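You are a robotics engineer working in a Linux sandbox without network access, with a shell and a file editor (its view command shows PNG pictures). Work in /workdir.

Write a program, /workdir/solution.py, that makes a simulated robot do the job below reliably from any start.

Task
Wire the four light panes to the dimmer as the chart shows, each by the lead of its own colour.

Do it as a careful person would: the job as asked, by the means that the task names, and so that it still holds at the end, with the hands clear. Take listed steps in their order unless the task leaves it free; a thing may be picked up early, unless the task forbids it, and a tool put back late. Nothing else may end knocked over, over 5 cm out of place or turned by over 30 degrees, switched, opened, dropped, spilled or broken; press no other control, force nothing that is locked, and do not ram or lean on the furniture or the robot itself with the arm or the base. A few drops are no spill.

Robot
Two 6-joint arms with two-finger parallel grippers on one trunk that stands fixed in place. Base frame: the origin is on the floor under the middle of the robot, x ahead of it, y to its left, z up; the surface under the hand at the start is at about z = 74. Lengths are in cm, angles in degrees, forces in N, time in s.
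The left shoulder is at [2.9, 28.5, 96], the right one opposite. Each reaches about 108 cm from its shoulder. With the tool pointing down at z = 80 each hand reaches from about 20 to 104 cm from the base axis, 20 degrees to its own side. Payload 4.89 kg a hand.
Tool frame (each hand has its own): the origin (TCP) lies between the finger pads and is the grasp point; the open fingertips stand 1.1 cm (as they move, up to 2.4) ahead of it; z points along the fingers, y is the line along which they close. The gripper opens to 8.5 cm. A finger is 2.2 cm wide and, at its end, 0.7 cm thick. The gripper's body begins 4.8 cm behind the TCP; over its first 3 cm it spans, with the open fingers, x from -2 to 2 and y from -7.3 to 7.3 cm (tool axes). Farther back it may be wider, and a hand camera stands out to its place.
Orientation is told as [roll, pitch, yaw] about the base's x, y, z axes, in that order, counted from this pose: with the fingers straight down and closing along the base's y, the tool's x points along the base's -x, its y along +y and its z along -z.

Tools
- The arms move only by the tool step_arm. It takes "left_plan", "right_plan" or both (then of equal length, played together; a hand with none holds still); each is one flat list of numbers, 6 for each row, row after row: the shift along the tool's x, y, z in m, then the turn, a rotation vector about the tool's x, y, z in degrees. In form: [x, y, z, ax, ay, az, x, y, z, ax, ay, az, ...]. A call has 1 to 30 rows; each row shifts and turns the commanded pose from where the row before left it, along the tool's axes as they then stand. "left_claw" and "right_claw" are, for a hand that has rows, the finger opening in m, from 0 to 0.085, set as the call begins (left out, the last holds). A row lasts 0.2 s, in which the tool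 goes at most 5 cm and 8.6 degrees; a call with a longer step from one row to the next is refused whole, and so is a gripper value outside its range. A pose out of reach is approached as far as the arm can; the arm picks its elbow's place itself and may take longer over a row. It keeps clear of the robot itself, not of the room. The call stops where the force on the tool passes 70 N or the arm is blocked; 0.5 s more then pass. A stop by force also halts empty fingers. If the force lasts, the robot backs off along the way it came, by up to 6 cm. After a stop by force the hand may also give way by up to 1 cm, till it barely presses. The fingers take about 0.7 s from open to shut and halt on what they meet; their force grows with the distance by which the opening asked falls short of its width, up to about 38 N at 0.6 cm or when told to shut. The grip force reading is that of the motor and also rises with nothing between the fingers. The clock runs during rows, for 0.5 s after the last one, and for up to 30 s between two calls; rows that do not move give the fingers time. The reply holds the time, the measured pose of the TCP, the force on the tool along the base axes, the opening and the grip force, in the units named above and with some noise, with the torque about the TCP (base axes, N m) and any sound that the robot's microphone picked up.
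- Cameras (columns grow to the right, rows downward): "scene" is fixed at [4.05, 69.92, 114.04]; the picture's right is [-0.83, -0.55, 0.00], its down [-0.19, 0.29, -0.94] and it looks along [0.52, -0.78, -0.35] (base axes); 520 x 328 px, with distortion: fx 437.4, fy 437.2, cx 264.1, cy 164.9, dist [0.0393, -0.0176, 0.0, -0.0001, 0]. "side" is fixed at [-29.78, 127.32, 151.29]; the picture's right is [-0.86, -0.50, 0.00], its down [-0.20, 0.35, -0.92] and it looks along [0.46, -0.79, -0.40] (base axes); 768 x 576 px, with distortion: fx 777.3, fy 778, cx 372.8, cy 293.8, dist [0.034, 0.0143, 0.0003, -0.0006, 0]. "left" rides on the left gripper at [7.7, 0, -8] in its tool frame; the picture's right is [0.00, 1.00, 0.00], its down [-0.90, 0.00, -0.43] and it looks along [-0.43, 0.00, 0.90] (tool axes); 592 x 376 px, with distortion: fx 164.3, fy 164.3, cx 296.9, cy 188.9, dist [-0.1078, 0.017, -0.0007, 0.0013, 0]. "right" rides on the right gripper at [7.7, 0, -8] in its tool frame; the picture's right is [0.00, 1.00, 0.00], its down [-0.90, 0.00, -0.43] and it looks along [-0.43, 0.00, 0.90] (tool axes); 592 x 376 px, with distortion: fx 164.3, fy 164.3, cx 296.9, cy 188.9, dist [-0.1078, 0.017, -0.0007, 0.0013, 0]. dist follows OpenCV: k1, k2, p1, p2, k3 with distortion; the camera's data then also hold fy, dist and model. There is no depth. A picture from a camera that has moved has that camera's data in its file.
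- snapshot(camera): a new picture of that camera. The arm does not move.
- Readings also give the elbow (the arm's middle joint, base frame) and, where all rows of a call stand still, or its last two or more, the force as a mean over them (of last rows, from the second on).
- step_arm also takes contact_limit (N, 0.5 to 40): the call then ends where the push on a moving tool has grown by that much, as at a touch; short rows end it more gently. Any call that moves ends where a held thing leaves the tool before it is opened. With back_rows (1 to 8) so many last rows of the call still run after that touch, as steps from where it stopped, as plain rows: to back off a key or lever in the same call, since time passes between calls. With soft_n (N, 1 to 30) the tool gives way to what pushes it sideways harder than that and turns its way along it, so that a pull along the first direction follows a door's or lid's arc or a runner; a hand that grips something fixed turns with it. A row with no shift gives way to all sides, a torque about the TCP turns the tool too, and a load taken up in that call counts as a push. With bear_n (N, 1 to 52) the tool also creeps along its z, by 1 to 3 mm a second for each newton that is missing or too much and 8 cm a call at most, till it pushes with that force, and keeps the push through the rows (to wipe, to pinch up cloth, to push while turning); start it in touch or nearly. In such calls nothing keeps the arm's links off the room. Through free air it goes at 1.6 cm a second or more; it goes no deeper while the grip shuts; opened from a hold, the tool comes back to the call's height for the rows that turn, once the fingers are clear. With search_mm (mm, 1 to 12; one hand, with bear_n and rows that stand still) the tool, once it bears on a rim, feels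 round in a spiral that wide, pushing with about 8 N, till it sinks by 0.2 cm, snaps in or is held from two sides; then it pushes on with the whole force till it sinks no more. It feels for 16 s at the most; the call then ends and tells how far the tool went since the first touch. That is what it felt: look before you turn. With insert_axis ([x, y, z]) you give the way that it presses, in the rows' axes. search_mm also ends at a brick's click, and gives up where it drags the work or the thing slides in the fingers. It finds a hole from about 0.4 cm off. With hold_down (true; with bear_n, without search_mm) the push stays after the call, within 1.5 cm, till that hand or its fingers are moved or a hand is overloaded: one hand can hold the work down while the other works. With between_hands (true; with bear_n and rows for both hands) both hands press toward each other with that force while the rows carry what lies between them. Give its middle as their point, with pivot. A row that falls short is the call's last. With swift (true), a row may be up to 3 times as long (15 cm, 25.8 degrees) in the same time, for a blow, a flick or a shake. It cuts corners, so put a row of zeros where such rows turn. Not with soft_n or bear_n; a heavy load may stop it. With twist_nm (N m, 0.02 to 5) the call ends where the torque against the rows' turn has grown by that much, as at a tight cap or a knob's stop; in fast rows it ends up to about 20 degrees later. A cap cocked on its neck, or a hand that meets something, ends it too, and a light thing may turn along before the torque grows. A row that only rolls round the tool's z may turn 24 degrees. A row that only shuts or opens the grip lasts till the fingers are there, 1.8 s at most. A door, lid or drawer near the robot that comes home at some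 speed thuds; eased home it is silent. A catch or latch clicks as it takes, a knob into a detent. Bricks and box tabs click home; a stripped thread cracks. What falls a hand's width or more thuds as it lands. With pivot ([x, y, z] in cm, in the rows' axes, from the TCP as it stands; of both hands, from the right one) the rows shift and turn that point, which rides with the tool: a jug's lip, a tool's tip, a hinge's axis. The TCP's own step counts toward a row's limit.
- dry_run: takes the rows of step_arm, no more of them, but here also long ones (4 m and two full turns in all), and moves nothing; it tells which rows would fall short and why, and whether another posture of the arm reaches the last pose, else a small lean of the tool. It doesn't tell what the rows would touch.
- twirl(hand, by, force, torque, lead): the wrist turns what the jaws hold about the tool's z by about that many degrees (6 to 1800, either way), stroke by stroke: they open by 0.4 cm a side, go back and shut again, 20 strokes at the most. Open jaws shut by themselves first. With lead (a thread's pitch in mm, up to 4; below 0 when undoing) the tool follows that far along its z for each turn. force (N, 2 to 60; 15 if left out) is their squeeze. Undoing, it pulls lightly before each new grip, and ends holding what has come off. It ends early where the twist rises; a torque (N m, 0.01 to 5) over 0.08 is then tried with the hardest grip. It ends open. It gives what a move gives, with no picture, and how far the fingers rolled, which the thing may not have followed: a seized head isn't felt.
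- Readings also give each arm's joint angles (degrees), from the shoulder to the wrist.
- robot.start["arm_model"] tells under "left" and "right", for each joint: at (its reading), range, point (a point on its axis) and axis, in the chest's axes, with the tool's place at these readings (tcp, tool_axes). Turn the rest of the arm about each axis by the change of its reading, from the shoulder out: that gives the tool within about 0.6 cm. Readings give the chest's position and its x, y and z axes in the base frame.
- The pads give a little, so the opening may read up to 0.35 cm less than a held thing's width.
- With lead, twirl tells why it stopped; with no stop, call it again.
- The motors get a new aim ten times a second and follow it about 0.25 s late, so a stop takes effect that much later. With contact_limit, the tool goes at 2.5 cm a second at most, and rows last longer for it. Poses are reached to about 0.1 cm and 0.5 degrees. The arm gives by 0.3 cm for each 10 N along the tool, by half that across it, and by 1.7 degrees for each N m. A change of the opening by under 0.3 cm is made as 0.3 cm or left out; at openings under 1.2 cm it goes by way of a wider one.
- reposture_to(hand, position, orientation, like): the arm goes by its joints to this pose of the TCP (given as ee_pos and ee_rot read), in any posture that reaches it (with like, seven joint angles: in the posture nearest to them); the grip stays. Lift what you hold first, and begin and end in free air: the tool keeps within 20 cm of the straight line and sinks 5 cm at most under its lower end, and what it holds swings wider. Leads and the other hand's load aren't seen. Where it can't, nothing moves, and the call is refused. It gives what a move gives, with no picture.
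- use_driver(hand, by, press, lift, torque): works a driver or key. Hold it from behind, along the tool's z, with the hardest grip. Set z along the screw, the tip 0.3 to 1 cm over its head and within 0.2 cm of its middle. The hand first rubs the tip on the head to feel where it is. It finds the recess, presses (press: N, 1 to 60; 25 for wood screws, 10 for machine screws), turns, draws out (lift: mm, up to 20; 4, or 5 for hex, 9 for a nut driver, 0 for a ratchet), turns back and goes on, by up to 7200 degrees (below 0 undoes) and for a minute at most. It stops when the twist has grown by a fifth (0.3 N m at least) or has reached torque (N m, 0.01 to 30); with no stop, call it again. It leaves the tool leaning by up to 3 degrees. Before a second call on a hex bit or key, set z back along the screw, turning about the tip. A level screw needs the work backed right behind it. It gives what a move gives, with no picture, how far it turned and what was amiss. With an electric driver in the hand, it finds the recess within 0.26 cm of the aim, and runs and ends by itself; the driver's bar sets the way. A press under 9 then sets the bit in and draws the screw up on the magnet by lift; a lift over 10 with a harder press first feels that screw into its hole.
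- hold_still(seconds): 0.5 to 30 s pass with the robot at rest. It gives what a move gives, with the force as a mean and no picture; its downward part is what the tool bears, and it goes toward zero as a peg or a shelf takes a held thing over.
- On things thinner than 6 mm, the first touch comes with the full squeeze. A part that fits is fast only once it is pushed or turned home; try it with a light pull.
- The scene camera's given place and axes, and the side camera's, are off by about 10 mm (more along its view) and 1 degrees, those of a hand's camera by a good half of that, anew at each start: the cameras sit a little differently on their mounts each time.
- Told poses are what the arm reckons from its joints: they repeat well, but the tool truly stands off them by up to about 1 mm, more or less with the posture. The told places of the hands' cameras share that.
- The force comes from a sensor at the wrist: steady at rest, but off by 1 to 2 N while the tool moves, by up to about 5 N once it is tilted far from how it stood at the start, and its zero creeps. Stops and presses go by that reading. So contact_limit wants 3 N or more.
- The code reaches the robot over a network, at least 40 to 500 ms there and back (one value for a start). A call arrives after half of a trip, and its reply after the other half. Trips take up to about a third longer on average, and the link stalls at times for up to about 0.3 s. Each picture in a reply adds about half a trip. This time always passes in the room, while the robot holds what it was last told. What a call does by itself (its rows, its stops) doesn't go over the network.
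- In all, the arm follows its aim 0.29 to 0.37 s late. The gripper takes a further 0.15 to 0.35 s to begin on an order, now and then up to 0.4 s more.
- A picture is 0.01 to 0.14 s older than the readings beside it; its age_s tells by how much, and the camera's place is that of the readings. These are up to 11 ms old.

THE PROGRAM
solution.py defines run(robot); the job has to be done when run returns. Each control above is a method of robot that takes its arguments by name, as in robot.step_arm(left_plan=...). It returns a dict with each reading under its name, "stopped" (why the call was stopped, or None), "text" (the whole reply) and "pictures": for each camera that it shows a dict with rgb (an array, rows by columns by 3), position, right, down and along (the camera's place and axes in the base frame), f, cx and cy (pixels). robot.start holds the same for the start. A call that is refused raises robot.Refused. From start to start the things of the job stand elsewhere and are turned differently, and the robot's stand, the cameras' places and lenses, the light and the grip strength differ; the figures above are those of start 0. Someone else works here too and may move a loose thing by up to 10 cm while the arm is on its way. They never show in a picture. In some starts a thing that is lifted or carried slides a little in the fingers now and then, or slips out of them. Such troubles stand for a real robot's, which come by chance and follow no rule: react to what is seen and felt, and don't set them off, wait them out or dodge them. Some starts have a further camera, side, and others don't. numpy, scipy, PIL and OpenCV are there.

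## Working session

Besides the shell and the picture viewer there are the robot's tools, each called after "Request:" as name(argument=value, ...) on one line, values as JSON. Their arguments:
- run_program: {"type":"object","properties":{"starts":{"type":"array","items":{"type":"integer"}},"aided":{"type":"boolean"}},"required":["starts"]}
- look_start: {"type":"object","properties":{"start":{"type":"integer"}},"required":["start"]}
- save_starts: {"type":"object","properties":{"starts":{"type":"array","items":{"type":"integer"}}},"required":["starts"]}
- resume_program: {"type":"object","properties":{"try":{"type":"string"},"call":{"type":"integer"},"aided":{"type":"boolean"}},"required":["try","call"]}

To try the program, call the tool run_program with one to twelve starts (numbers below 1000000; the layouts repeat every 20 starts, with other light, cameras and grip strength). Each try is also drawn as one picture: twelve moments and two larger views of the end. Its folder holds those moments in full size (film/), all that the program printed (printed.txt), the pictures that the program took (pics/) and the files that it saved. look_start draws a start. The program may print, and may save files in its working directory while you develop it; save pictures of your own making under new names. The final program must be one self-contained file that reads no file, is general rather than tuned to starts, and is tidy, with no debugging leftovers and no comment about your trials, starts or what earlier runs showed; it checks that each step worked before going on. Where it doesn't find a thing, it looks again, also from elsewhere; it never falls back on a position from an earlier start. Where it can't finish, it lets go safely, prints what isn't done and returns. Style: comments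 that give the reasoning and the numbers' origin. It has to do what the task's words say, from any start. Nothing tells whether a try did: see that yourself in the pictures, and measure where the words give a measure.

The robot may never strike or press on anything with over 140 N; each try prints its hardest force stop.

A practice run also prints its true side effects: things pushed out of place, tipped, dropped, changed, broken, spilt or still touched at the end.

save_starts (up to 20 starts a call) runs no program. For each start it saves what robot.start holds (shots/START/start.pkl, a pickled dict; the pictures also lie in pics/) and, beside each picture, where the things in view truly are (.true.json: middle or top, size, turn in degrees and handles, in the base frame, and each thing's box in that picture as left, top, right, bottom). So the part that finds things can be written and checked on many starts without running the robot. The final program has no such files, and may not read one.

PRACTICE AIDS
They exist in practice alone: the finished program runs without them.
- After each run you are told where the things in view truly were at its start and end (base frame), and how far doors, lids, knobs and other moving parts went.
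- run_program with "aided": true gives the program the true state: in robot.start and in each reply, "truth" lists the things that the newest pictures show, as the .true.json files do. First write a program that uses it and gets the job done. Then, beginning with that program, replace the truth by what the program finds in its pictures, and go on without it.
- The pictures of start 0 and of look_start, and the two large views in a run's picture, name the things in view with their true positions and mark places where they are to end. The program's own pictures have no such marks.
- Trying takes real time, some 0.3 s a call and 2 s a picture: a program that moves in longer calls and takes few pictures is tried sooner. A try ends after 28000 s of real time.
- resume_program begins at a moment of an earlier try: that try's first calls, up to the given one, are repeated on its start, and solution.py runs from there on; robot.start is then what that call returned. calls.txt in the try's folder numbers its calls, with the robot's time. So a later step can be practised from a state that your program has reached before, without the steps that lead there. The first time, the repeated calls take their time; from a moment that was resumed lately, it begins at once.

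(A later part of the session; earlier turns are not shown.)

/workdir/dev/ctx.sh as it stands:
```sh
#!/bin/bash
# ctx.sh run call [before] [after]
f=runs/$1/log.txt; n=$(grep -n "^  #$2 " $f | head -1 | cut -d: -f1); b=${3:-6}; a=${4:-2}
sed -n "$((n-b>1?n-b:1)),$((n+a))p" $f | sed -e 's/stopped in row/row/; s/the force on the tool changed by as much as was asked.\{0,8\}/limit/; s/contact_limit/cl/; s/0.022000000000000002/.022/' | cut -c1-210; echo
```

```bash
cd /workdir; f(){ dev/ctx.sh $1 $2 $3 $4 | sed -e 's/ t[0-9]*\/[0-9]* / /; s/ g1\.[01][0-9]*//; s/  [lr]F\[/ h[/' | cut -c1-135; }; f 035_start60 178 34 3; f 035_start73 367 36 6
```

```text
  #145 L 2r [55.11,3.81,86.07] [-4.0,-20.1,-1.1] F[0.1,0.8,0.9] {'cl': 4.5} h[8,0,46]
  #146 L 2r [55.53,3.12,85.55] [-8.1,-9.9,-0.6] F[-0.5,-0.1,1.3] {'cl': 4.5} h[8,0,46]
  #147 L 2r [55.91,2.51,85.00] [-12.0,-0.1,-1.4] F[-0.3,0.2,2.0] {'cl': 4.5} h[8,0,46]
  #148 L 3r [55.97,2.43,80.07] [-12.0,-0.2,-0.8] F[0.2,-0.6,2.5] {'cl': 4.5} h[8,0,46]
  #149 L 1r [56.32,2.38,80.16] [-11.7,0.4,-0.8] F[-0.7,-0.7,1.8] {'cl': 12} h[8,1,46]
  #150 L 13r [57.18,2.45,80.12] [-12.2,0.3,-0.9] F[-2.2,0.7,1.6] {'cl': 11} STOP row 13 (left hand): limit rF[8,0,46]
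  #151 L 2r [56.30,2.48,80.16] [-12.0,-0.2,-0.9] F[0.5,-0.4,1.9]  h[8,0,46]
  #152 L 1r [56.26,2.35,80.40] [-12.0,-0.2,-0.9] F[-0.2,0.1,1.4] {'cl': 12} h[8,0,46]
  #153 L 13r [57.30,2.46,80.42] [-12.0,-0.2,-0.9] F[-0.1,-0.7,0.9] {'cl': 11} STOP row 12 (left hand): limit rF[8,0,46]
> push_home (Box(white [59.67,-0.32,78.26] -0.9 []) 1)
  #154 L 3r [57.35,2.43,80.48] [-12.0,-0.1,-0.9] F[-5.3,0.2,4.0]  h[8,0,46]
  #155 L 3r [57.40,2.44,80.49] [-12.0,0.5,-1.0] F[-9.3,1.0,5.8]  h[8,0,45]
  #156 L 3r [57.44,2.46,80.47] [-12.1,0.4,-1.3] F[-14.0,-0.3,5.8]  h[9,0,45]
  #157 L 3r [57.45,2.42,80.47] [-11.6,0.4,-1.0] F[-16.4,0.6,4.4]  h[9,0,45]
  #158 L 2r [57.42,2.43,80.40] [-11.9,-1.6,-1.0] F[-14.6,2.4,2.8]  h[9,0,45]
  #159 L 4r [57.51,2.47,80.50] [-12.3,1.3,-1.0] F[-19.0,-0.2,5.1]  h[9,0,45]
  #160 L 3r [57.48,2.51,80.46] [-11.9,0.2,-2.3] F[-12.4,-0.8,1.2]  h[9,0,45]
  #161 L 3r [57.50,2.51,80.47] [-11.9,0.4,-2.4] F[-18.5,-0.6,3.3]  h[9,0,46]
  #162 L 3r [57.49,2.37,80.44] [-12.1,-0.1,0.6] F[-15.2,1.1,2.5]  h[9,0,45]
  #163 L 3r [57.40,2.46,80.31] [-11.9,-3.2,-0.9] F[-16.3,1.2,2.0]  h[9,0,45]
  #164 L 5r [57.64,2.46,80.56] [-12.2,2.8,-1.1] F[-15.3,1.0,1.8]  h[9,0,45]
  #165 L 6r [57.38,2.43,80.23] [-11.8,-5.1,-0.8] F[-15.9,0.5,1.1]  h[9,0,45]
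  #166 L 5r [57.59,2.54,80.44] [-12.2,0.0,-3.5] F[-16.8,-1.1,-0.4]  h[9,0,45]
  #167 L 4r [57.57,2.36,80.45] [-11.9,-0.1,1.2] F[-16.8,0.9,0.6]  h[9,0,45]
  #168 L 6r [57.36,2.42,80.07] [-12.0,-8.4,-0.8] F[-15.2,1.0,1.0]  h[9,0,45]
  #169 L 9r [57.80,2.46,80.54] [-11.8,2.8,-0.8] F[-18.8,1.4,0.4]  h[9,1,45]
  #170 L 7r [57.49,2.49,80.17] [-12.3,-6.2,-1.1] F[-18.2,1.4,2.1]  h[9,0,45]
  #171 L 5r [57.76,2.56,80.39] [-11.8,-0.8,-2.4] F[-17.1,0.4,-0.2]  h[9,0,46]
  #172 L 3r [57.81,2.47,80.41] [-11.9,0.6,0.2] F[-20.7,3.1,1.6]  h[10,0,45]
  #173 L 6r [57.56,2.50,80.14] [-12.3,-7.0,-0.4] F[-16.4,1.4,-1.0]  h[9,0,45]
  #174 L 8r [57.97,2.55,80.49] [-11.7,2.4,-1.0] F[-20.2,1.9,0.4]  h[9,0,45]
  #175 L 6r [58.00,2.65,80.22] [-11.9,-4.1,-0.7] F[0.5,0.0,2.4]  STOP row 6 (right hand): the force on the tool passed its limit at 70 
  #176 L 5r [57.99,2.65,80.22] [-11.9,-4.2,-0.6] F[1.2,0.5,1.9]  
  #177 L 7r [56.64,2.59,80.27] [-12.1,0.5,-1.1] F[-0.4,-0.2,1.6]  
  #178 L 6r [55.00,2.63,80.30] [-12.1,0.5,-1.1] F[0.4,-1.0,1.8]  
! TROUBLE in push_home : the plug did not latch
! TROUBLE in plug_in : the plug did not latch
  #179 R 3r [66.13,-7.00,87.44] [-0.5,-1.2,29.0] F[0.1,0.5,0.0] g0.0  

> plug_in (Box(red [54.74,-32.79,78.27] -3.9 [0]) 1)
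  #337 R 9r [34.22,-14.57,86.27] [-0.1,-6.5,60.9] F[-0.8,0.8,0.2] {'cl': 4.5} 
  #338 R 4r [36.95,-21.71,87.37] [0.0,-13.6,42.3] F[-1.0,0.8,0.2] {'cl': 4.5} 
  #339 R 4r [39.77,-28.94,88.63] [0.2,-20.0,24.0] F[-0.4,1.4,0.0] {'cl': 4.5} 
  #340 R 4r [42.51,-36.05,89.87] [-0.2,-26.5,5.2] F[-0.3,0.9,0.2] {'cl': 4.5} 
  #341 R 3r [43.85,-39.70,90.44] [0.3,-29.8,-4.1] F[-0.5,1.2,0.3] {'cl': 4.5} 
  #342 snap right
< follow_box True Box(red [54.77,-32.82,78.27] -3.6 [0])
> hold_box (Box(red [54.77,-32.82,78.27] -3.6 [0]) 1)
  #343 L 21r [56.71,-27.16,85.63] [8.2,-32.6,-60.8] F[-0.1,-0.9,-0.5] g0.0 {'left_claw': 0.0} 
  #344 L 1r [56.60,-27.15,83.37] [8.2,-32.7,-60.8] F[0.1,-1.2,-0.1] g0.0 {'cl': 6} 
  #345 L 7r [56.61,-27.16,83.18] [8.3,-32.8,-60.8] F[0.5,-1.3,0.6] g0.0 {'cl': 4} STOP row 5 (left hand): limit
  #346 L 5r [56.58,-27.11,83.13] [8.3,-34.0,-60.8] F[-5.1,5.2,42.2] g0.0 {'bear_n': 45.0, 'hold_down': True, 'insert_axis': [0.538, -0.
  #347 L 6r [56.53,-27.09,83.12] [8.8,-35.1,-61.0] F[6.2,-3.7,45.6] g0.0 {'bear_n': 45.0, 'hold_down': True, 'insert_axis': [0.538, -0.
< hold_box -0.00 
  #348 R 5r [49.15,-40.05,86.65] [0.3,-29.9,-4.0] F[-0.6,1.1,0.5] {'cl': 4.5} h[6,-4,46]
  #349 snap right
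> find_hole (Box(red [54.74,-32.80,78.27] -3.7 [0]) 1 -0.00)
  #350 R 1r [49.62,-39.48,86.25] [0.1,-22.6,-3.9] F[-0.4,1.0,-0.2] {'cl': 4.5} h[6,-4,46]
  #351 R 1r [49.87,-38.87,85.84] [0.0,-14.7,-3.7] F[-0.9,0.5,0.2] {'cl': 4.5} h[6,-4,46]
  #352 R 1r [50.27,-38.25,85.42] [0.2,-7.5,-3.8] F[-0.4,0.5,0.5] {'cl': 4.5} h[6,-4,46]
  #353 R 1r [50.67,-37.65,84.94] [-0.1,-0.4,-3.8] F[-0.2,0.2,-0.1] {'cl': 4.5} h[6,-4,46]
  #354 R 3r [50.64,-37.61,80.27] [-0.2,0.0,-3.8] F[-0.3,0.5,0.7] {'cl': 4.5} h[6,-3,46]
  #355 R 1r [51.01,-37.70,80.15] [0.3,0.1,-3.8] F[-0.7,0.4,0.1] {'cl': 12} h[6,-4,45]
  #356 R 13r [51.57,-37.67,80.09] [0.2,0.7,-3.8] F[-2.5,0.6,-0.5] {'cl': 11} STOP row 11 (right hand): limit lF[6,-3,46]
  #357 R 2r [50.97,-37.73,80.25] [-0.1,-0.4,-3.8] F[-0.6,0.3,-0.3]  h[6,-4,45]
  #358 R 1r [50.98,-37.68,80.40] [-0.2,0.1,-3.3] F[-0.4,0.6,-0.2] {'cl': 12} h[6,-4,46]
  #359 R 13r [52.29,-37.69,80.50] [-0.1,-0.2,-3.7] F[-5.6,0.8,3.2] {'cl': 11} h[6,-3,45]
> push_home (Box(red [54.74,-32.80,78.27] -3.7 [0]) 1)
  #360 R 3r [52.38,-37.72,80.53] [0.0,0.2,-3.6] F[-8.7,2.0,2.9]  h[6,-3,46]
  #361 R 3r [52.40,-37.69,80.53] [0.1,0.4,-4.1] F[-11.7,1.5,3.9]  h[7,-4,45]
  #362 R 3r [52.41,-37.71,80.53] [-0.2,0.0,-3.5] F[-14.8,2.7,4.6]  h[7,-4,45]
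  #363 R 2r [52.39,-37.69,80.52] [0.1,-1.0,-4.0] F[-17.3,-0.2,5.4]  h[7,-4,45]
  #364 R 3r [52.92,-37.74,81.03] [0.1,-0.1,-3.4] F[-0.8,1.7,3.2] g0.0  STOP row 3 (right hand): the held thing left the tool lF[5,-4,46
  #365 R 5r [52.93,-37.78,81.03] [0.3,0.2,-3.4] F[-0.2,1.5,3.0] g0.0  h[7,-4,45]
  #366 R 7r [52.24,-37.75,81.04] [-0.3,0.0,-3.4] F[-0.4,0.2,0.8] g0.0  STOP row 5 (right hand): the held thing left the tool lF[6,-4,46
  #367 R 9r [49.64,-37.57,81.05] [-0.3,0.0,-3.4] F[-0.4,0.1,0.4] g0.0  h[7,-3,46]
! TROUBLE in push_home : the plug did not latch
! TROUBLE in plug_in : the plug did not latch
  #368 L 3r [56.22,-27.01,84.90] [7.9,-32.4,-61.0] F[0.2,-1.1,-0.9] g0.0  
  #369 L 22r [35.82,37.97,117.89] [-0.2,-0.1,0.1] F[0.4,-0.4,-0.2] g2.2 {'left_claw': 0.022} 
> put_down ()
  #370 R 1r [49.72,-37.64,80.99] [-0.3,0.1,-3.4] F[-0.7,0.2,0.0] g2.2 {'right_claw': 0.022} 
```

```bash
cd /workdir && ls && wc -l src/*.py && cat dev/mk.sh && cat src/a_head.py
```

```text
__pycache__
dev
pics
runs
shots
solution.py
src
src_v1
src_v2
src_v3
src_v4
src_v5
start0
survey
   47 src/a_head.py
   84 src/b_view.py
  176 src/c_rings.py
  230 src/d_plugs.py
  132 src/e_arm.py
  116 src/f_rig.py
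  176 src/g_plan.py
  619 src/h_job.py
 1580 total
#!/bin/bash
# mk.sh [extra files]: builds solution.py from src, with dev files appended
cd /workdir; cat src/[a-x]_*.py "$@" > solution.py; python -m py_compile solution.py
"""Wire four light panes to a dimmer with two arms.

The hand cameras find the socket rings and are calibrated on them; the chart
gives the order of the colours. Each plug is then picked off the table and
pushed into its socket by one hand while the other hand holds the box down.
Lengths are in cm, angles in degrees and forces in N, all in the base frame
unless said otherwise.
"""
import collections
import contextlib
import functools
import itertools

import cv2
import numpy as np
from scipy.optimize import least_squares
from scipy.spatial.transform import Rotation

HANDS = ("left", "right")
UP = np.array([0.0, 0.0, 1.0])

# The things of the job, measured on their pictures and by touch.
TABLE_Z = 74.0
SOCKET_HEIGHT = 4.27            # every socket's middle above the table
BOX_HEIGHT, BOX_DEPTH = 6.6, 9.0    # the dimmer, and the foot of a screen
FRAME_HEIGHT, FRAME_FROM, FRAME_THICKNESS = 19.8, 5.6, 1.4      # a screen's frame: its top; its front behind the foot's
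DIMMER_WIDTH, SCREEN_WIDTH = 19.6, 21.6
DIMMER_PITCH, SCREEN_PITCH = 4.6, 10.2      # from one socket to the next
PLUG_RADIUS, BODY_LENGTH, PIN_LENGTH, RELIEF_LENGTH = 0.55, 2.6, 1.4, 1.0

# Hue (degrees in the chroma plane, the table counting as white) and usual chroma of the four colours.
COLOURS = {"red": (28.0, 0.30), "amber": (60.0, 0.28), "green": (167.0, 0.20), "blue": (-105.0, 0.30)}


def unit(degrees):
    """The level unit vector with this heading."""
    return np.array([np.cos(np.radians(degrees)), np.sin(np.radians(degrees)), 0.0])


def wrap(degrees):
    return (degrees + 180.0) % 360.0 - 180.0


def attitude(roll, pitch, yaw):
    """The tool's axes (columns) for an orientation as the robot tells it."""
    return Rotation.from_euler("xyz", [roll, pitch, yaw], degrees=True).as_matrix() @ np.diag([-1.0, 1.0, -1.0])
```

```bash
cd /workdir && sed -n 1,420p src/h_job.py
```

```text
# ---------------------------------------------------------------- the job

WIDE_OPEN = 8.5     # the fingers then hide the least of a picture
FEW_CORDS = 0.6     # less cord than this (cm) under the fingers is only blur from nearby
GENTLE_PULL = 4.5   # above the noise of a moving hand's force reading, below the 7 N at which a box slides

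# Where the pin is tried (left, up). The hole takes it from 0.2 cm off, so steps of 0.27 leave no gaps;
# up and down come first, as that is how a plug shifts between the pads.
PROBES = [(0, 0), (0, 0.27), (0, -0.27), (0, 0.54), (0.23, 0.14), (-0.23, -0.14), (-0.23, 0.14), (0.23, -0.14), (0, -0.54)]

# A pin that binds in its socket is rocked by these (pitch, yaw, push). A plug may sit 8 degrees askew between the
# pads, but past a pitch of 3 the hand would meet a screen's frame. A plug latches at 12 to 17 N and may slide
# between the pads from 18 N on, so more than that is tried last.
ROCKING = [(pitch, yaw, 16.5) for pitch, yaw in ((-1.5, 0), (1.5, 0), (0, -1.5), (0, 1.5), (-3, 0), (3, 0),
                                                 (-5.5, 0), (0, -2.5), (0, 2.5), (-8, 0))]
ROCKING += [(pitch, yaw, push) for push in (19.0, 22.0) for pitch, yaw in ((3, 0), (-7, 0), (0, -2), (0, 2), (-7, 0))]

# From where the table is pictured (x, distance from the middle, height); the later ones when a plug is not found.
OVERVIEWS = [(47, 14, 24), (38, 9, 22), (50, 26, 28), (55, 9, 28), (38, 26, 26)]


class Job(Rig):
    def __init__(self, robot):
        super().__init__(robot)
        self.wanted = []        # (box, socket index, colour) for all eight sockets
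        self.doubtful = []      # (box, socket index) where a plug sits that may not be latched
        self.views = []         # the latest pictures: two of the boxes' fronts, then two from above
        self.plugs = {}         # the loose plugs in them, by colour
        self.held = None        # the grasp, while a plug is in a hand
        self.pull = GENTLE_PULL     # how hard that hand may pull at the cord; 0 once the cord has held it back
        self.holder = None      # the hand that presses on a box
        self.lifter = None      # the hand that holds a screen up
        self.shifts = 0         # how often a screen has been moved out of the way
        self.unchecked = []     # (box, colour) for each try that is left to draw a lead from under a box
        self.tried = []         # the grasps that did not end in a socket, so that they are not simply repeated
        self.freed = None       # the colour of the plug that was last laid free
        self.covered = set()    # the colours of which a plug looked clear from afar but not from near
        self.nearest = np.inf   # the least x at which a plug has been seen: the table reaches that far
        self.setbacks = collections.Counter()       # failed steps, by the lead's colour

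    # ---- looking

    def station(self, hand, x, y, z, pitch=0):
        """A pose on this hand's side of the dimmer (before that is found: of the robot's middle)."""
        middle = self.boxes[0].middle[1] if self.boxes else 0.0
        return Pose([x, middle + self.arms[hand].side * y, TABLE_Z + z], [0, pitch, 0])

    def look_with_both(self, x, y, z, pitch=0):
        """Both hands go to like places on their own sides and take a picture."""
        def goal(hand):
            # Near its shoulder a hand cannot tip as far forward, and near a box it has to stay higher.
            poses = [self.station(hand, x, y, z + higher, pitch * share) for higher in (0, 5, 10) for share in (1.0, 0.8, 0.6)]
            return next((pose for pose in poses if self.room(hand, pose, WIDE_OPEN) > 1.0), poses[0])

        # The hand that is farther over to the other side makes way first, unless the other hems it in.
        order = sorted(HANDS, key=lambda hand: self.arms[hand].side * (self.pose(hand).place - goal(hand).place)[1])
        for hand in order if self.route(order[0], goal(order[0]), WIDE_OPEN) else order[::-1]:
            self.travel(hand, goal(hand), WIDE_OPEN)
        return [self.look(hand) for hand in HANDS]

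    def park(self, hand):
        """The fingers stay a little open: shutting as they set off, they might catch an arching cord."""
        if not self.pose(hand).is_near(self.arms[hand].parked, 1.0):
            self.travel(hand, self.arms[hand].parked, OPENING)

    def survey(self):
        """Find the boxes, calibrate both cameras on their rings, and read the chart."""
        self.move({hand: [self.pose(hand).at_height(max(self.pose(hand).place[2], OVER_SCREENS_Z + 3))] for hand in HANDS})
        self.look_with_both(44, 14, 28)     # a camera's first picture tells it the table's colour
        for x, y in ((41, 14), (36, 20), (44, 14), (32, 14)):
            self.boxes = []
            views = self.look_with_both(x, y, 17, -40)
            self.boxes = find_boxes(views) or []
            if self.boxes and self.calibrate(views):
                break
        else:
            raise Trouble("the dimmer and the screens were not found")
        for hand, x, y, z in (("left", 46, 14, 32), ("right", 46, 14, 32), ("left", 52, 0, 36), ("right", 38, 0, 40)):
            self.park(other_hand(hand))
            self.travel(hand, self.station(hand, x, y, z, -70))
            order = read_chart(self.look(hand), self.boxes[0])
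            if order:
                break
        else:
            raise Trouble("the chart could not be read")
        self.wanted = [(self.boxes[0], index, colour) for index, colour in enumerate(order)]
        self.wanted += [(box, index, colour) for box in self.boxes[1:] for index, colour in enumerate(box.kinds)]
        self.unchecked = [pair for pair in itertools.product(self.boxes, COLOURS) for _ in range(3)]

    def calibrate(self, views):
        """A camera's told mount is off by up to a centimetre. The rings stand still, so seeing them with
        the hand turned several ways shows that error. Tells whether the pictures then agree."""
        for hand in HANDS:
            self.park(other_hand(hand))
            for pitch, turn, distance, sight in ((-40, 0, 18, 30), (-40, -35, 20, 30), (-40, 35, 20, 30),
                                                 (-58, 0, 20, 22), (-15, 0, 19, 35)):
                pose = viewing_pose(self.boxes[0].middle, [0, pitch, turn * self.arms[hand].side], distance, sight)
                if self.room(hand, pose, WIDE_OPEN) > 1.0:
                    self.travel(hand, pose, WIDE_OPEN)
                    views = views + [self.look(hand)]
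        mounts = [camera.mount for camera in self.cameras.values()]
        for reach in (2.0, 0.6):    # first within the uncalibrated error, short of the next ring; then close by
            sightings = sight_rings(views, self.boxes, reach)
            if len(sightings) < 24:
                return False
            misses = adjust(sightings, self.boxes, mounts)
        seen = {(box, index) for _, box, index, _ in sightings}
        return len(seen) == 8 and np.percentile(misses, 80) < 1.0

    def follow_box(self, box, views):
        """Bring a box's pose up to date, as it may have been moved. Tells whether its rings were seen."""
        sightings = sight_rings(views, [box], 1.5)
        score, found = max((search_box(view, box.kinds, box) for view in views), key=lambda result: result[0])
        found.plugged = box.plugged
        # The search is coarse, so it is heeded only if more rings show where it puts the box.
        if score > CLEAR_BOX and len(sight_rings(views, [found], 1.5)) > len(sightings):
            box.middle, box.yaw = found.middle, found.yaw
            sightings = sight_rings(views, [box], 1.5)
        if sightings:
            adjust(sightings, [box], yaw_doubt=3.0)
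        return bool(sightings)

    def look_over(self, overview):
        """Picture the boxes and the table, and check what is in each socket."""
        self.views = self.look_with_both(self.boxes[0].middle[0] - 16, 14, 17, -40)
        for box in self.boxes:
            self.follow_box(box, self.views)
        self.views += self.look_with_both(*overview)
        self.doubtful = []
        for box, index, colour in self.wanted:
            # A cord may hide a plug from one camera, or pass for one, so what is believed changes only if all agree.
            seen = {plug_in_socket(view, box, index, colour) for view in self.views
                    if view.shows(view.project(box.at(-2.0, box.offsets[index])))}
            if index in box.plugged and seen == {False} and self.ring_shows(box, index):
                del box.plugged[index]
            elif index not in box.plugged and seen == {True} and not self.ring_shows(box, index):
                box.plugged[index] = colour
                self.doubtful.append((box, index))
        for colour in COLOURS:
            plugs = loose_plugs(self.views, colour, self.boxes) if self.open_sockets(colour) else []
            self.plugs[colour] = [plug for plug in plugs if plug.score > SURE_PLUG or self.among_leads(plug.middle)]
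            self.nearest = min([self.nearest] + [plug.middle[0] for plug in plugs if plug.score > CLEAR_PLUG])

    def ring_shows(self, box, index):
        """Whether the socket looks empty from the front; from above, a plug may pass for the ring."""
        return any(match_ring(view, box.kinds[index], box.socket(index), box.yaw, 1.0) is not None for view in self.views[:2])

    # ---- choosing

    def open_sockets(self, colour=None):
        return [(box, index) for box, index, wanted in self.wanted if index not in box.plugged and colour in (None, wanted)]

    def among_leads(self, place):
        """Whether this place is in front of the row of boxes; other things stand beyond its ends."""
        return abs(place[1] - self.boxes[0].middle[1]) < 30

    def pairings(self, plugs, sockets):
        """Each of a lead's loose plugs with its socket. A lead lies as a U; its left end has to go to
        the socket on the left, or the cord gets a loop and is then barely long enough."""
        if len(plugs) == 2:
            left = unit(plugs[0].heading + 90) + unit(plugs[1].heading + 90)
            plugs = sorted(plugs, key=lambda plug: plug.middle @ left)
            sockets = sorted(sockets, key=lambda socket: socket[0].socket(socket[1])[1])
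        return zip(plugs, sockets)

    def grasp_for(self, plug, socket):
        """The square grasp for that socket if the plug lies free; else one that serves to lay it free, or None."""
        square, choices = None, []
        if socket:
            cords = Cords(self.views, self.boxes, plug.middle, 7.0, plug)
            square, choices = square_grasp(self.arms, self.boxes, plug, socket), body_grasps(cords, plug)
            in_the_way = max(cords.under(plug.middle + 0.2 * unit(plug.heading), plug.heading, 1.7, OPENING / 2 + 0.7))
            if square and in_the_way < FEW_CORDS and not any(map(square.is_like, self.tried)):
                return square
        choices = [*choices, *cord_grasps(Cords(self.views, self.boxes, plug.middle, 13.0), plug)]
        return cheapest_grasp(self.arms, self.boxes, choices, self.tried) or square

    def choose(self, least_score):
        """The next grasp, or None if no plug is seen that can be taken. Where a lead has too few plugs in
        plain view, what fits a plug by more than `least_score` is taken for a covered one."""
        choices = []
        for colour, plugs in self.plugs.items():
            sockets = self.open_sockets(colour)
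            clear = [plug for plug in plugs if plug.score > (SURE_PLUG if colour in self.covered else CLEAR_PLUG)][:len(sockets)]
            covered = [(plug, None) for plug in plugs[len(clear):] if plug.score > least_score]
            for plug, socket in [*self.pairings(clear, sockets), *covered[:2 * (len(clear) < len(sockets))]]:
                # Plugs near the boxes go first, before seated leads come to lie over them. A lead's end for the
                # screen goes before its other end, which opens the U; once begun, the lead is finished, and a
                # plug that has been laid free is taken at once. A lead that has given trouble waits, and
                # so does a plug that has been taken before and is still in the same place.
                rank = 3 * self.setbacks[colour] - plug.middle[0] / 2 - 3 * (len(sockets) == 1)
                rank += 2 * sum(last.plug.colour == colour and np.linalg.norm(last.plug.middle - plug.middle) < 3
                                for last in self.tried)
                if socket:
                    rank -= 3 * (not socket[0].is_dimmer)
                    rank -= 10 * (colour == self.freed)
                choices.append((rank + (0 if socket else 10 * (1 - plug.score)), plug, socket))
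        grasps = (self.grasp_for(plug, socket) for _, plug, socket in sorted(choices, key=lambda choice: choice[0]))
        return next(filter(None, grasps), None)

    def free_spots(self, grasp, miss):
        """Poses in which to lay the held plug down, the best first: on bare table well clear of the boxes, within
        the lead's length, and turned so that the plug can then be taken squarely. `miss` tells by how much a
        place falls short of where the plug should go; without it, it stays near the hand."""
        here, colour = self.pose(grasp.hand), grasp.plug.colour
        cords = Cords(self.views, self.boxes, here.place, 22.0, None if grasp.by_cord else grasp.plug)
        seated = [box.socket(index) for box, index, wanted in self.wanted if wanted == colour and index in box.plugged]
        # A lead is 60 cm long. But where a plug is only guessed at, the cord may have been taken anywhere.
        leashes = [(socket, 38 if grasp.plug.score > CLEAR_PLUG else np.linalg.norm(grasp.pose.place - socket) + 2) for socket in seated]
        choices = []
        for dx, dy, turn in itertools.product(np.arange(-18, 19, 2.0), np.arange(-18, 19, 2.0), (0, 40, -40, 80, -80)):
            turned = here.angles[2] + turn - grasp.pose.angles[2]
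            pose = Pose(here.at_height(grasp.pose.place[2]).place + [dx, dy, 0], grasp.pose.angles + [0, 0, turned])
            to_plug = Rotation.from_euler("z", turned, degrees=True).apply(grasp.plug.middle - grasp.pose.place)
            plug, shift = Plug(colour, pose.place + to_plug, grasp.plug.heading + turned, 1.0), pose.place - grasp.pose.place
            clear = min((box.middle - plug.middle) @ unit(box.yaw) for box in self.boxes
                        if box.is_dimmer or abs((plug.middle - box.middle) @ unit(box.yaw + 90)) < box.width / 2 + 7)
            # A cord can only pull, so then the hand has to go ahead of the plug, by more than the slack.
            follows = not grasp.by_cord or (shift @ unit(plug.heading) < -5 and shift @ unit(grasp.plug.heading) < 0)
            if follows and clear > 10 and plug.middle[0] > self.nearest and self.among_leads(plug.middle) \
                    and all(np.linalg.norm(pose.place - socket) < length for socket, length in leashes):
                cost = miss(plug.middle) / 2 if miss else np.hypot(dx, dy) / 8
                choices.append((cost + abs(turn) / 40 + max(cords.under(plug.middle, plug.heading, 4.0, 3.5)) / 2, plug, pose))
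        for _, plug, pose in sorted(choices, key=lambda choice: choice[0]):
            if room_for_grasp(self.arms, grasp.hand, self.boxes, pose, grasp.opening) > 0.5 \
                    and all(square_grasp(self.arms, self.boxes, plug, socket) for socket in self.open_sockets(colour)):
                yield pose

    # ---- handling a plug

    def take(self, grasp):
        """Look at the plug again on the way down, as it may have been moved, and shut the fingers on it."""
        hand = grasp.hand
        self.tried.append(grasp)
        self.park(other_hand(hand))
        self.travel(hand, grasp.pose.shifted(8.5 * UP), grasp.opening)
        if grasp.by_cord:
            self.covered.discard(grasp.plug.colour)
        else:
            grasp = self.aim(grasp)
        if grasp.socket:
            self.move({hand: [grasp.pose.shifted(4 * UP)]}, rest=1, contact_limit=6)
            grasp = self.aim(grasp)
        above = grasp.pose.shifted(0.8 * UP)
        if self.move({hand: [above]}, rest=1, contact_limit=6):
            raise Trouble("something is in the way of the fingers")
        self.settle(hand, above)
        if self.move({hand: [grasp.pose]}, step=0.2, contact_limit=4):
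            if not self.pose(hand).is_near(grasp.pose, 0.35):
                raise Trouble("the fingers did not get down to the plug")
            # A fingertip stands on a cord, and would pinch it against the table in shutting.
            self.move({hand: [self.pose(hand).shifted(0.15 * UP)]}, rest=1)
        self.shut_on(grasp)

    def aim(self, grasp):
        """The grasp again, from a new picture of its plug."""
        view, old = self.look(grasp.hand), grasp.plug
        plug = fit_plug(view, old.colour, old.middle, old.heading + np.arange(-12, 12.1, 1.5), 0.8, 0.05)
        if plug.score < CLEAR_PLUG:
            self.covered.add(plug.colour)
            raise Trouble("the plug is covered, or not where it was")
        if not grasp.socket:
            return Grasp(plug, grasp.hand, grasp.pose.shifted(plug.middle - old.middle), grasp.opening, grasp.gaps)
        again = square_grasp(self.arms, self.boxes, plug, grasp.socket)
        if again is None or abs(again.pose.angles[2] - grasp.pose.angles[2]) > 45:
            raise Trouble("the plug cannot be taken squarely after all")
        return again

    def shut_on(self, grasp):
        """Shut the fingers, and open them again if they meet nothing, or a cord along with the plug."""
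        self.grip(grasp.hand, 0.0)
        gap = self.gap(grasp.hand)
        if not grasp.gaps[0] < gap < grasp.gaps[1]:
            self.grip(grasp.hand, grasp.opening)
            raise Trouble(f"the fingers shut to {gap} cm, which is not the plug's width")
        self.held, self.pull = grasp, GENTLE_PULL

    def carry(self, hand, goal):
        """Travel with a plug, and give way if a cord pulls. Tilting the hand changes the force reading
        too, by 1 N in 9 degrees, so the way is cut into pieces that turn it no more than that."""
        route, steps, first = self.route(hand, goal, 0.0), [self.pose(hand)], 0
        if route is None:
            raise Trouble(f"the {hand} hand has no free way")
        for pose in route:
            steps += steps[-1].towards(pose, 2.0)
        for last, pose in enumerate(steps):
            if pose is steps[-1] or np.linalg.norm((pose.angles - steps[first].angles) * [1, 1, 0.25]) > 7:
                if self.move({hand: steps[first + 1:last + 1]}, contact_limit=self.pull or GENTLE_PULL):
                    reached = min(range(first, last + 1), key=lambda k: np.linalg.norm(steps[k].place - self.pose(hand).place))
                    self.move({hand: steps[max(0, reached - 3):reached][::-1]}, contact_limit=10)
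                    self.pull = 0.0
                    raise Trouble("a cord holds the hand back")
                first = last
        if self.gap(hand) < self.held.gaps[0] / 2:
            raise Trouble("the plug slipped out")

    def put_down(self, miss=None):
        """Lay the held plug on a free spot; if a cord does not let it get there, then right here or where it came from."""
        grasp, hand = self.held, self.held.hand
        free = list(itertools.islice(self.free_spots(grasp, miss), 1)) if self.pull else []
        for spot in [*free, None, grasp.pose]:
            here = self.pose(hand)
            spot = spot or Pose([*here.place[:2], grasp.pose.place[2]], [*grasp.pose.angles[:2], here.angles[2]])
            if self.gap(hand) > grasp.gaps[0] / 2 and spot.place[0] > min(self.nearest, grasp.pose.place[0]) - 2:
                try:
                    self.carry(hand, spot.shifted(1.2 * UP))
                except Trouble:
                    continue
                self.move({hand: [spot.shifted(0.1 * UP)]}, step=0.2, contact_limit=4)
                break
        self.held = None
        self.grip(hand, max(grasp.opening, self.gap(hand) + 1.0))

    def haul_in(self, colour):
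        """A plug that is nowhere on the table may hang over its near edge: draw it up by the cord. Tells whether it did."""
        found = runs_off(self.views[2:], colour, self.nearest + 1)
        if found is None:
            return False
        place, heading = found
        tips = np.array([*place[:2], max(GRASP_Z - FINGERTIP, place[2] - 1.5)])       # the cord in the middle of the pads
        unseen = Plug(colour, place + 4 * unit(heading), heading, 0.0)
        choices = [(0.0, grasp) for grasp in both_hands_grasps(unseen, tips, 0, heading, 2 * OPENING, CORD_GAPS)]
        grasp = cheapest_grasp(self.arms, self.boxes, choices, self.tried)
        if grasp:
            self.take(grasp)
            self.put_down(lambda spot: -2 * spot[0])
        return bool(grasp)

    # ---- a box in the way

    def free_a_lead(self):
        """Draw a lead from under a box, and tell whether there was one. A cord cannot
        slide under a box, so what has been seen to lie free is not checked again."""
        while self.unchecked:
            box, colour = self.unchecked.pop(0)
            # The far camera sees too little of a cord in a box's shade.
            place = runs_under(min(self.views[2:], key=lambda view: np.linalg.norm(view.place - box.middle)), box, colour)
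            if place is not None and self.draw_out(box, colour, place):
                return True
        return False

    def draw_out(self, box, colour, place):
        """A box that stands on a cord would be dragged along, so one hand sees to the box
        while the other draws the lead out. Tells whether there was room for both."""
        helper = "left" if place[1] > self.boxes[0].middle[1] else "right"

        def help_for(grasp):
            balls = None if grasp.hand == helper else way_down(self.arms[grasp.hand], grasp.pose, grasp.opening)
            poses = [] if balls is None else helping_poses(box, place)
            return next((pose for pose in poses if self.room(helper, pose, 0.0 if box.is_dimmer else FRAME_OPENING, balls) > 0.4), None)

        # The plug nearer to that place is on the strand that runs farther under the box.
        choices = [(cost + np.linalg.norm(plug.middle - place) / 5, grasp) for plug in self.plugs[colour] if plug.score > CLEAR_PLUG
                   for cost, grasp in body_grasps(Cords(self.views, self.boxes, plug.middle, 7.0, plug), plug) if help_for(grasp)]
        grasp = cheapest_grasp(self.arms, self.boxes, choices, self.tried)
        if grasp is None:
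            return False
        self.take(grasp)
        self.pull = 0.0     # should the helper fail, the plug stays here
        pose = help_for(grasp)
        if box.is_dimmer:
            self.travel(helper, pose, 0.0, contact_limit=8)
            self.move({helper: [pose.shifted(1.3 * unit(box.yaw))]}, step=0.3, contact_limit=5)
            self.pull = 12.0    # twice the friction under half of its weight
            aim = grasp.plug.middle - 12 * unit(box.yaw)        # straight away from the fingertips
            self.put_down(lambda spot: np.linalg.norm(spot - aim))
            self.park(helper)
        else:
            self.lift_screen(helper, box, pose)
            self.pull = GENTLE_PULL
            self.put_down(lambda spot: -np.linalg.norm(spot - place))       # the farther away, the more cord comes out
        return True

    def lift_screen(self, hand, screen, pose):
        """Take a screen by its frame and raise it by a few cords' thickness."""
        self.travel(hand, pose.at_height(OVER_SCREENS_Z), FRAME_OPENING)
        self.lifter = hand
        if self.move({hand: [pose]}, rest=1, contact_limit=5):
            raise Trouble("the screen's frame is not where it was expected")
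        self.grip(hand, 0.0)
        if abs(self.gap(hand) - FRAME_THICKNESS) > 0.5:
            raise Trouble("the fingers did not take the screen's frame")
        # The foot's weight lies in front of the frame, so the foot swings back by some 0.15 cm; the hand makes up for that.
        self.move({hand: [pose.shifted(1.4 * UP - 0.15 * unit(screen.yaw))]}, step=0.3, rest=2)
        if self.force(hand)[2] > -6:        # half of its weight
            raise Trouble("the screen did not come up")

    def make_way(self, box, index):
        """If a screen's frame leaves the hand no room at this socket, set the screen a little back and aside.
        Tells whether it did. Two such shifts in all keep it well within 5 cm of its place."""
        hand = plugging_hand(box, index)
        arm = self.arms[hand]
        way = way_in(arm, box, index, arm.side * max(ROLLS))
        for screen in self.boxes[1:]:
            if screen is not box and way is not None and room_to_boxes(way, [screen]) < 0.4 and self.shifts < 2:
                self.park(other_hand(hand))
                for pose in helping_poses(screen, None):
                    if self.room(hand, pose, FRAME_OPENING) > 0.4:
                        self.shifts += 1
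                        self.lift_screen(hand, screen, pose)
                        away = 1.3 * unit(screen.yaw) + arm.side * 1.0 * unit(screen.yaw + 90)
                        self.move({hand: [self.pose(hand).shifted(away)]}, step=0.3, contact_limit=5)
                        return True
        return False

    def release_screen(self):
        hand, self.lifter = self.lifter, None
        if self.gap(hand) < FRAME_OPENING - 1:
            self.move({hand: [self.pose(hand).at_height(TABLE_Z + FRAME_HEIGHT - 0.6)]}, step=0.2, contact_limit=5)
            self.grip(hand, FRAME_OPENING)
        self.move({hand: [self.pose(hand).at_height(OVER_SCREENS_Z)]}, step=1.5)

    # ---- plugging in

    def face_socket(self, box, index, distance):
        """Pictures of the socket by the hand that holds the plug, one after the other. The hand tips forward,
        which brings the box out from behind the fingers, and stands aside, or the cord would hide the ring."""
        hand = self.held.hand
```

```bash
cd /workdir && sed -n 420,620p src/h_job.py
```

```text
        hand = self.held.hand
        for aside in self.arms[hand].side * np.array([2.5, -2.5, 6.0]):
            for pitch, turn in itertools.product((-30, -20, -42), (0, 25, -25)):
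                pose = viewing_pose(box.socket(index), [0, pitch, box.yaw + turn], distance, aside=aside)
                if self.room(hand, pose, OPENING) > 0.8 and self.route(hand, pose, 0.0):
                    self.carry(hand, pose)
                    yield self.look(hand)
                    break

    def hold_box(self, box, index):
        """The other hand presses the box onto the table with its shut fingertips, and leaves the push on.
        Gives the roll that keeps the plugging hand clear of it."""
        hand = plugging_hand(box, index)
        hold = best_hold(self.arms, self.boxes, box, index, hand)
        if hold is None:
            raise Trouble("there is no room to hold the box")
        holder, (pose, roll) = other_hand(hand), hold
        self.travel(holder, pose.at_height(max(pose.place[2] + 3, TRAVEL_Z)), 0.0)
        self.holder = holder
        if self.move({holder: [pose.shifted(0.8 * UP)]}, contact_limit=6) \
                or not self.move({holder: [pose.shifted(-0.6 * UP)]}, step=0.2, contact_limit=4):
            raise Trouble("the box's top is not where it was expected")
        idle, press = self.force(holder), dict(bear_n=HOLD_FORCE, hold_down=True, insert_axis=(-pose.axes[2]).tolist())
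        self.move({holder: []}, rest=5, **press)
        # As it bends, the arm also shoves the box on with 5 to 14 N, which would add to the plug's push.
        # So it is drawn back until it pulls against that push instead.
        shove = (self.force(holder) - idle - HOLD_PULL * unit(box.yaw)) * [1, 1, 0]
        self.move({holder: [self.pose(holder).shifted(ARM_GIVE * shove)]}, step=0.25, rest=3, **press)
        if self.force(holder)[2] < 0.7 * HOLD_FORCE:
            raise Trouble("the hold did not build up")
        return roll

    def release_box(self):
        holder, self.holder = self.holder, None
        self.move({holder: [self.pose(holder).shifted(4.5 * UP)]}, step=1.5)

    def depth(self, box):
        """How deep the held plug's pin is behind the box's front."""
        pose = self.pose(self.held.hand)
        return (pose.place + pose.axes @ [-PIN_REACH, 0.0, PLUG_DROP] - box.middle) @ unit(box.yaw)

    def find_hole(self, box, index, roll):
        """Feel for the socket with the held plug's pin, and leave the pin part way in."""
        hand = self.held.hand
        self.carry(hand, plugging_pose(box, index, -0.8, roll))
        for left, up in PROBES:
            ready = plugging_pose(box, index, -0.5, roll).shifted(left * unit(box.yaw + 90) + up * UP)
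            self.move({hand: [ready]}, step=0.5, contact_limit=12)
            self.settle(hand, ready)
            # A pin slides in with up to 7 N; on the box's front the push rises at once.
            self.move({hand: [ready.shifted(1.5 * unit(box.yaw))]}, step=0.12, contact_limit=11)
            if self.gap(hand) < self.held.gaps[0] / 2:
                raise Trouble("the plug slipped out")
            if self.depth(box) > 0.45:
                return
            self.move({hand: [ready]}, step=0.5)
        raise Trouble("the pin did not find the socket")

    def push_home(self, box, index):
        """Push the plug on in small steps until its latch is heard, then let go with both hands."""
        hand, inward = self.held.hand, unit(box.yaw)
        roll, pitch, turn, rocking = self.pose(hand).angles[0], 0.0, 0.0, list(ROCKING)
        pin = np.array([0.5 - PIN_REACH, 0.0, PLUG_DROP])       # the middle of its part in the socket, in the tool's axes
        for _ in range(45):
            if self.heard("snap") or not rocking or self.depth(box) > PIN_LENGTH + 0.8:
                break
            here, push = self.pose(hand), -self.force(hand) @ inward
            pitch, turn, wanted = rocking.pop(0) if push > 14.5 else (pitch, turn, 18.0)     # what has eased it is kept
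            goal = Pose(here.place + here.axes @ pin, [roll, pitch, box.yaw + turn])
            # The arm gives by 0.05 cm for each newton at the pin. Yielding to the side also keeps the pin from binding.
            shift = np.clip(0.05 * (wanted - push), -0.1, 0.17) * inward + 0.008 * (self.force(hand) + push * inward)
            if self.move({hand: [goal.shifted(shift - goal.axes @ pin)]}, step=0.1, rest=1):
                break
        if not self.heard("snap"):
            self.move({hand: []}, rest=5)       # the latch may still be creeping over
        if not self.heard("snap"):
            # The first move only takes the bend out of the arm.
            self.move({hand: [Pose(self.pose(hand).place - 1.2 * inward, [roll, 0, box.yaw])]}, step=0.2)
            self.move({hand: [self.pose(hand).shifted(-(self.depth(box) + 1.8) * inward)]}, step=0.3)
            raise Trouble("the plug did not latch")
        box.plugged[index], self.held = self.held.plug.colour, None
        self.grip(hand, OPENING)
        unbent = self.pose(hand).shifted(-0.8 * inward)     # or the pads would scrape up the box's front
        self.move({hand: [unbent, unbent.shifted(-2.5 * unbent.axes[:, 2])]}, step=1.0)
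        self.release_box()
        self.move({hand: [self.pose(hand).shifted(2.3 * UP - 3 * inward)]})

    def plug_in(self, box, index):
        """Bring the held plug to its socket, have the other hand hold the box, and plug it in."""
        # With the camera 26 cm off, the hand is still clear of a box that has been moved 10 cm towards it.
        if not any(self.follow_box(box, [view]) for view in self.face_socket(box, index, 26.0)):
            raise Trouble("the socket is not in view")
        roll = self.hold_box(box, index)
        # Only now does the box stand as it will for the push.
        for view in self.face_socket(box, index, 19.5):
            sightings = sight_rings([view], [box], 1.2)
            if any(seen == index for _, _, seen, _ in sightings):
                adjust(sightings, [box], yaw_doubt=1.5)
                break
        self.find_hole(box, index, roll)
        self.push_home(box, index)

    def press_again(self, box, index):
        """Take a plug where it hangs in its socket, and latch it."""
        hand, colour = plugging_hand(box, index), box.plugged.pop(index)
        self.park(other_hand(hand))
        self.travel(hand, plugging_pose(box, index, -8.0).at_height(TRAVEL_Z + 3), OPENING)
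        roll = self.hold_box(box, index)
        pose = plugging_pose(box, index, PIN_LENGTH - 0.9, roll)      # it stands out by 0.4 cm to its whole pin
        self.travel(hand, pose.shifted(-3 * pose.axes[:, 2]), OPENING)
        if self.move({hand: [pose]}, step=0.5, contact_limit=6):
            raise Trouble("something is in the way of the fingers")
        below = box.at(-12.0, box.offsets[index], PLUG_RADIUS - SOCKET_HEIGHT)      # where to lay it if it has to come out
        self.shut_on(Grasp(Plug(colour, below, box.yaw, 1.0), hand, Pose([*below[:2], GRASP_Z], [0, 0, box.yaw])))
        self.push_home(box, index)

    # ---- the whole

    def let_go(self):
        """Free the box and lay down the plug, whichever is in hand, and lift the fingers clear."""
        if self.lifter:
            self.release_screen()
        if self.holder:
            self.release_box()
        if self.held:
            with contextlib.suppress(Trouble):      # the plug has to go down even if the other hand cannot make room
                self.park(other_hand(self.held.hand))
            self.put_down()
        for hand in HANDS:
            if self.pose(hand).place[2] < TRAVEL_Z - 1:
                self.move({hand: [self.pose(hand).at_height(TRAVEL_Z)]})

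    def wire(self):
        """Look, do the next thing, and look again, until every plug is seen in its socket."""
        misses = 0      # looks in a row that showed no plug to take
        colour = None   # of the lead in hand
        for _ in range(100):
            try:
                self.let_go()
                if colour and not self.pull:        # its cord held the hand back, so it may yet be caught under a box
                    self.unchecked += [(box, colour) for box in self.boxes if colour not in box.plugged.values()]
                colour = None
                self.look_over(OVERVIEWS[misses % len(OVERVIEWS)])
                if self.free_a_lead():
                    continue
                if self.doubtful:
                    self.press_again(*self.doubtful[0])
                    continue
                if not self.open_sockets():
                    return
                grasp = self.choose(0.5 if misses < 2 else 0.0)
                if grasp is None and any(self.haul_in(lead) for lead in COLOURS if self.open_sockets(lead)):
                    continue
                misses = 0 if grasp else misses + 1
                if grasp is None:
                    raise Trouble("no plug was found that can be taken")
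                if grasp.socket and self.make_way(*grasp.socket):
                    continue
                colour = grasp.plug.colour
                self.take(grasp)
                if grasp.socket:
                    self.plug_in(*grasp.socket)
                    self.tried.remove(grasp)
                else:
                    self.freed = colour
            except Trouble:
                self.setbacks[colour] += 1
                self.freed = None
                if sum(self.setbacks.values()) > 25:
                    raise
                self.stand_clear()
        raise Trouble("the leads could not be laid free")

    def stand_clear(self):
        """Let go of everything and take both hands up and away, as far as that can be done safely."""
        with contextlib.suppress(Trouble):
            self.let_go()
        # The hand that is farther over to the other side goes first; if the other is in its way, it tries again.
        for hand in 2 * sorted(HANDS, key=lambda hand: self.arms[hand].side * self.pose(hand).place[1]):
            with contextlib.suppress(Trouble):
                self.park(hand)

    def report(self):
        undone = [f"the {colour} lead in " + (f"dimmer socket {index + 1}" if box.is_dimmer else "its pane's socket")
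                  for box, index, colour in self.wanted if index not in box.plugged or (box, index) in self.doubtful]
        if not self.wanted:
            print("Not done: nothing has been wired.")
        else:
            print("Not done: " + "; ".join(undone) + "." if undone else "All four panes are wired as the chart shows.")


def run(robot):
    job = Job(robot)
    try:
        job.survey()
        job.wire()
    except Trouble as trouble:
        print("Giving up:", trouble)
    job.stand_clear()
    job.report()
```

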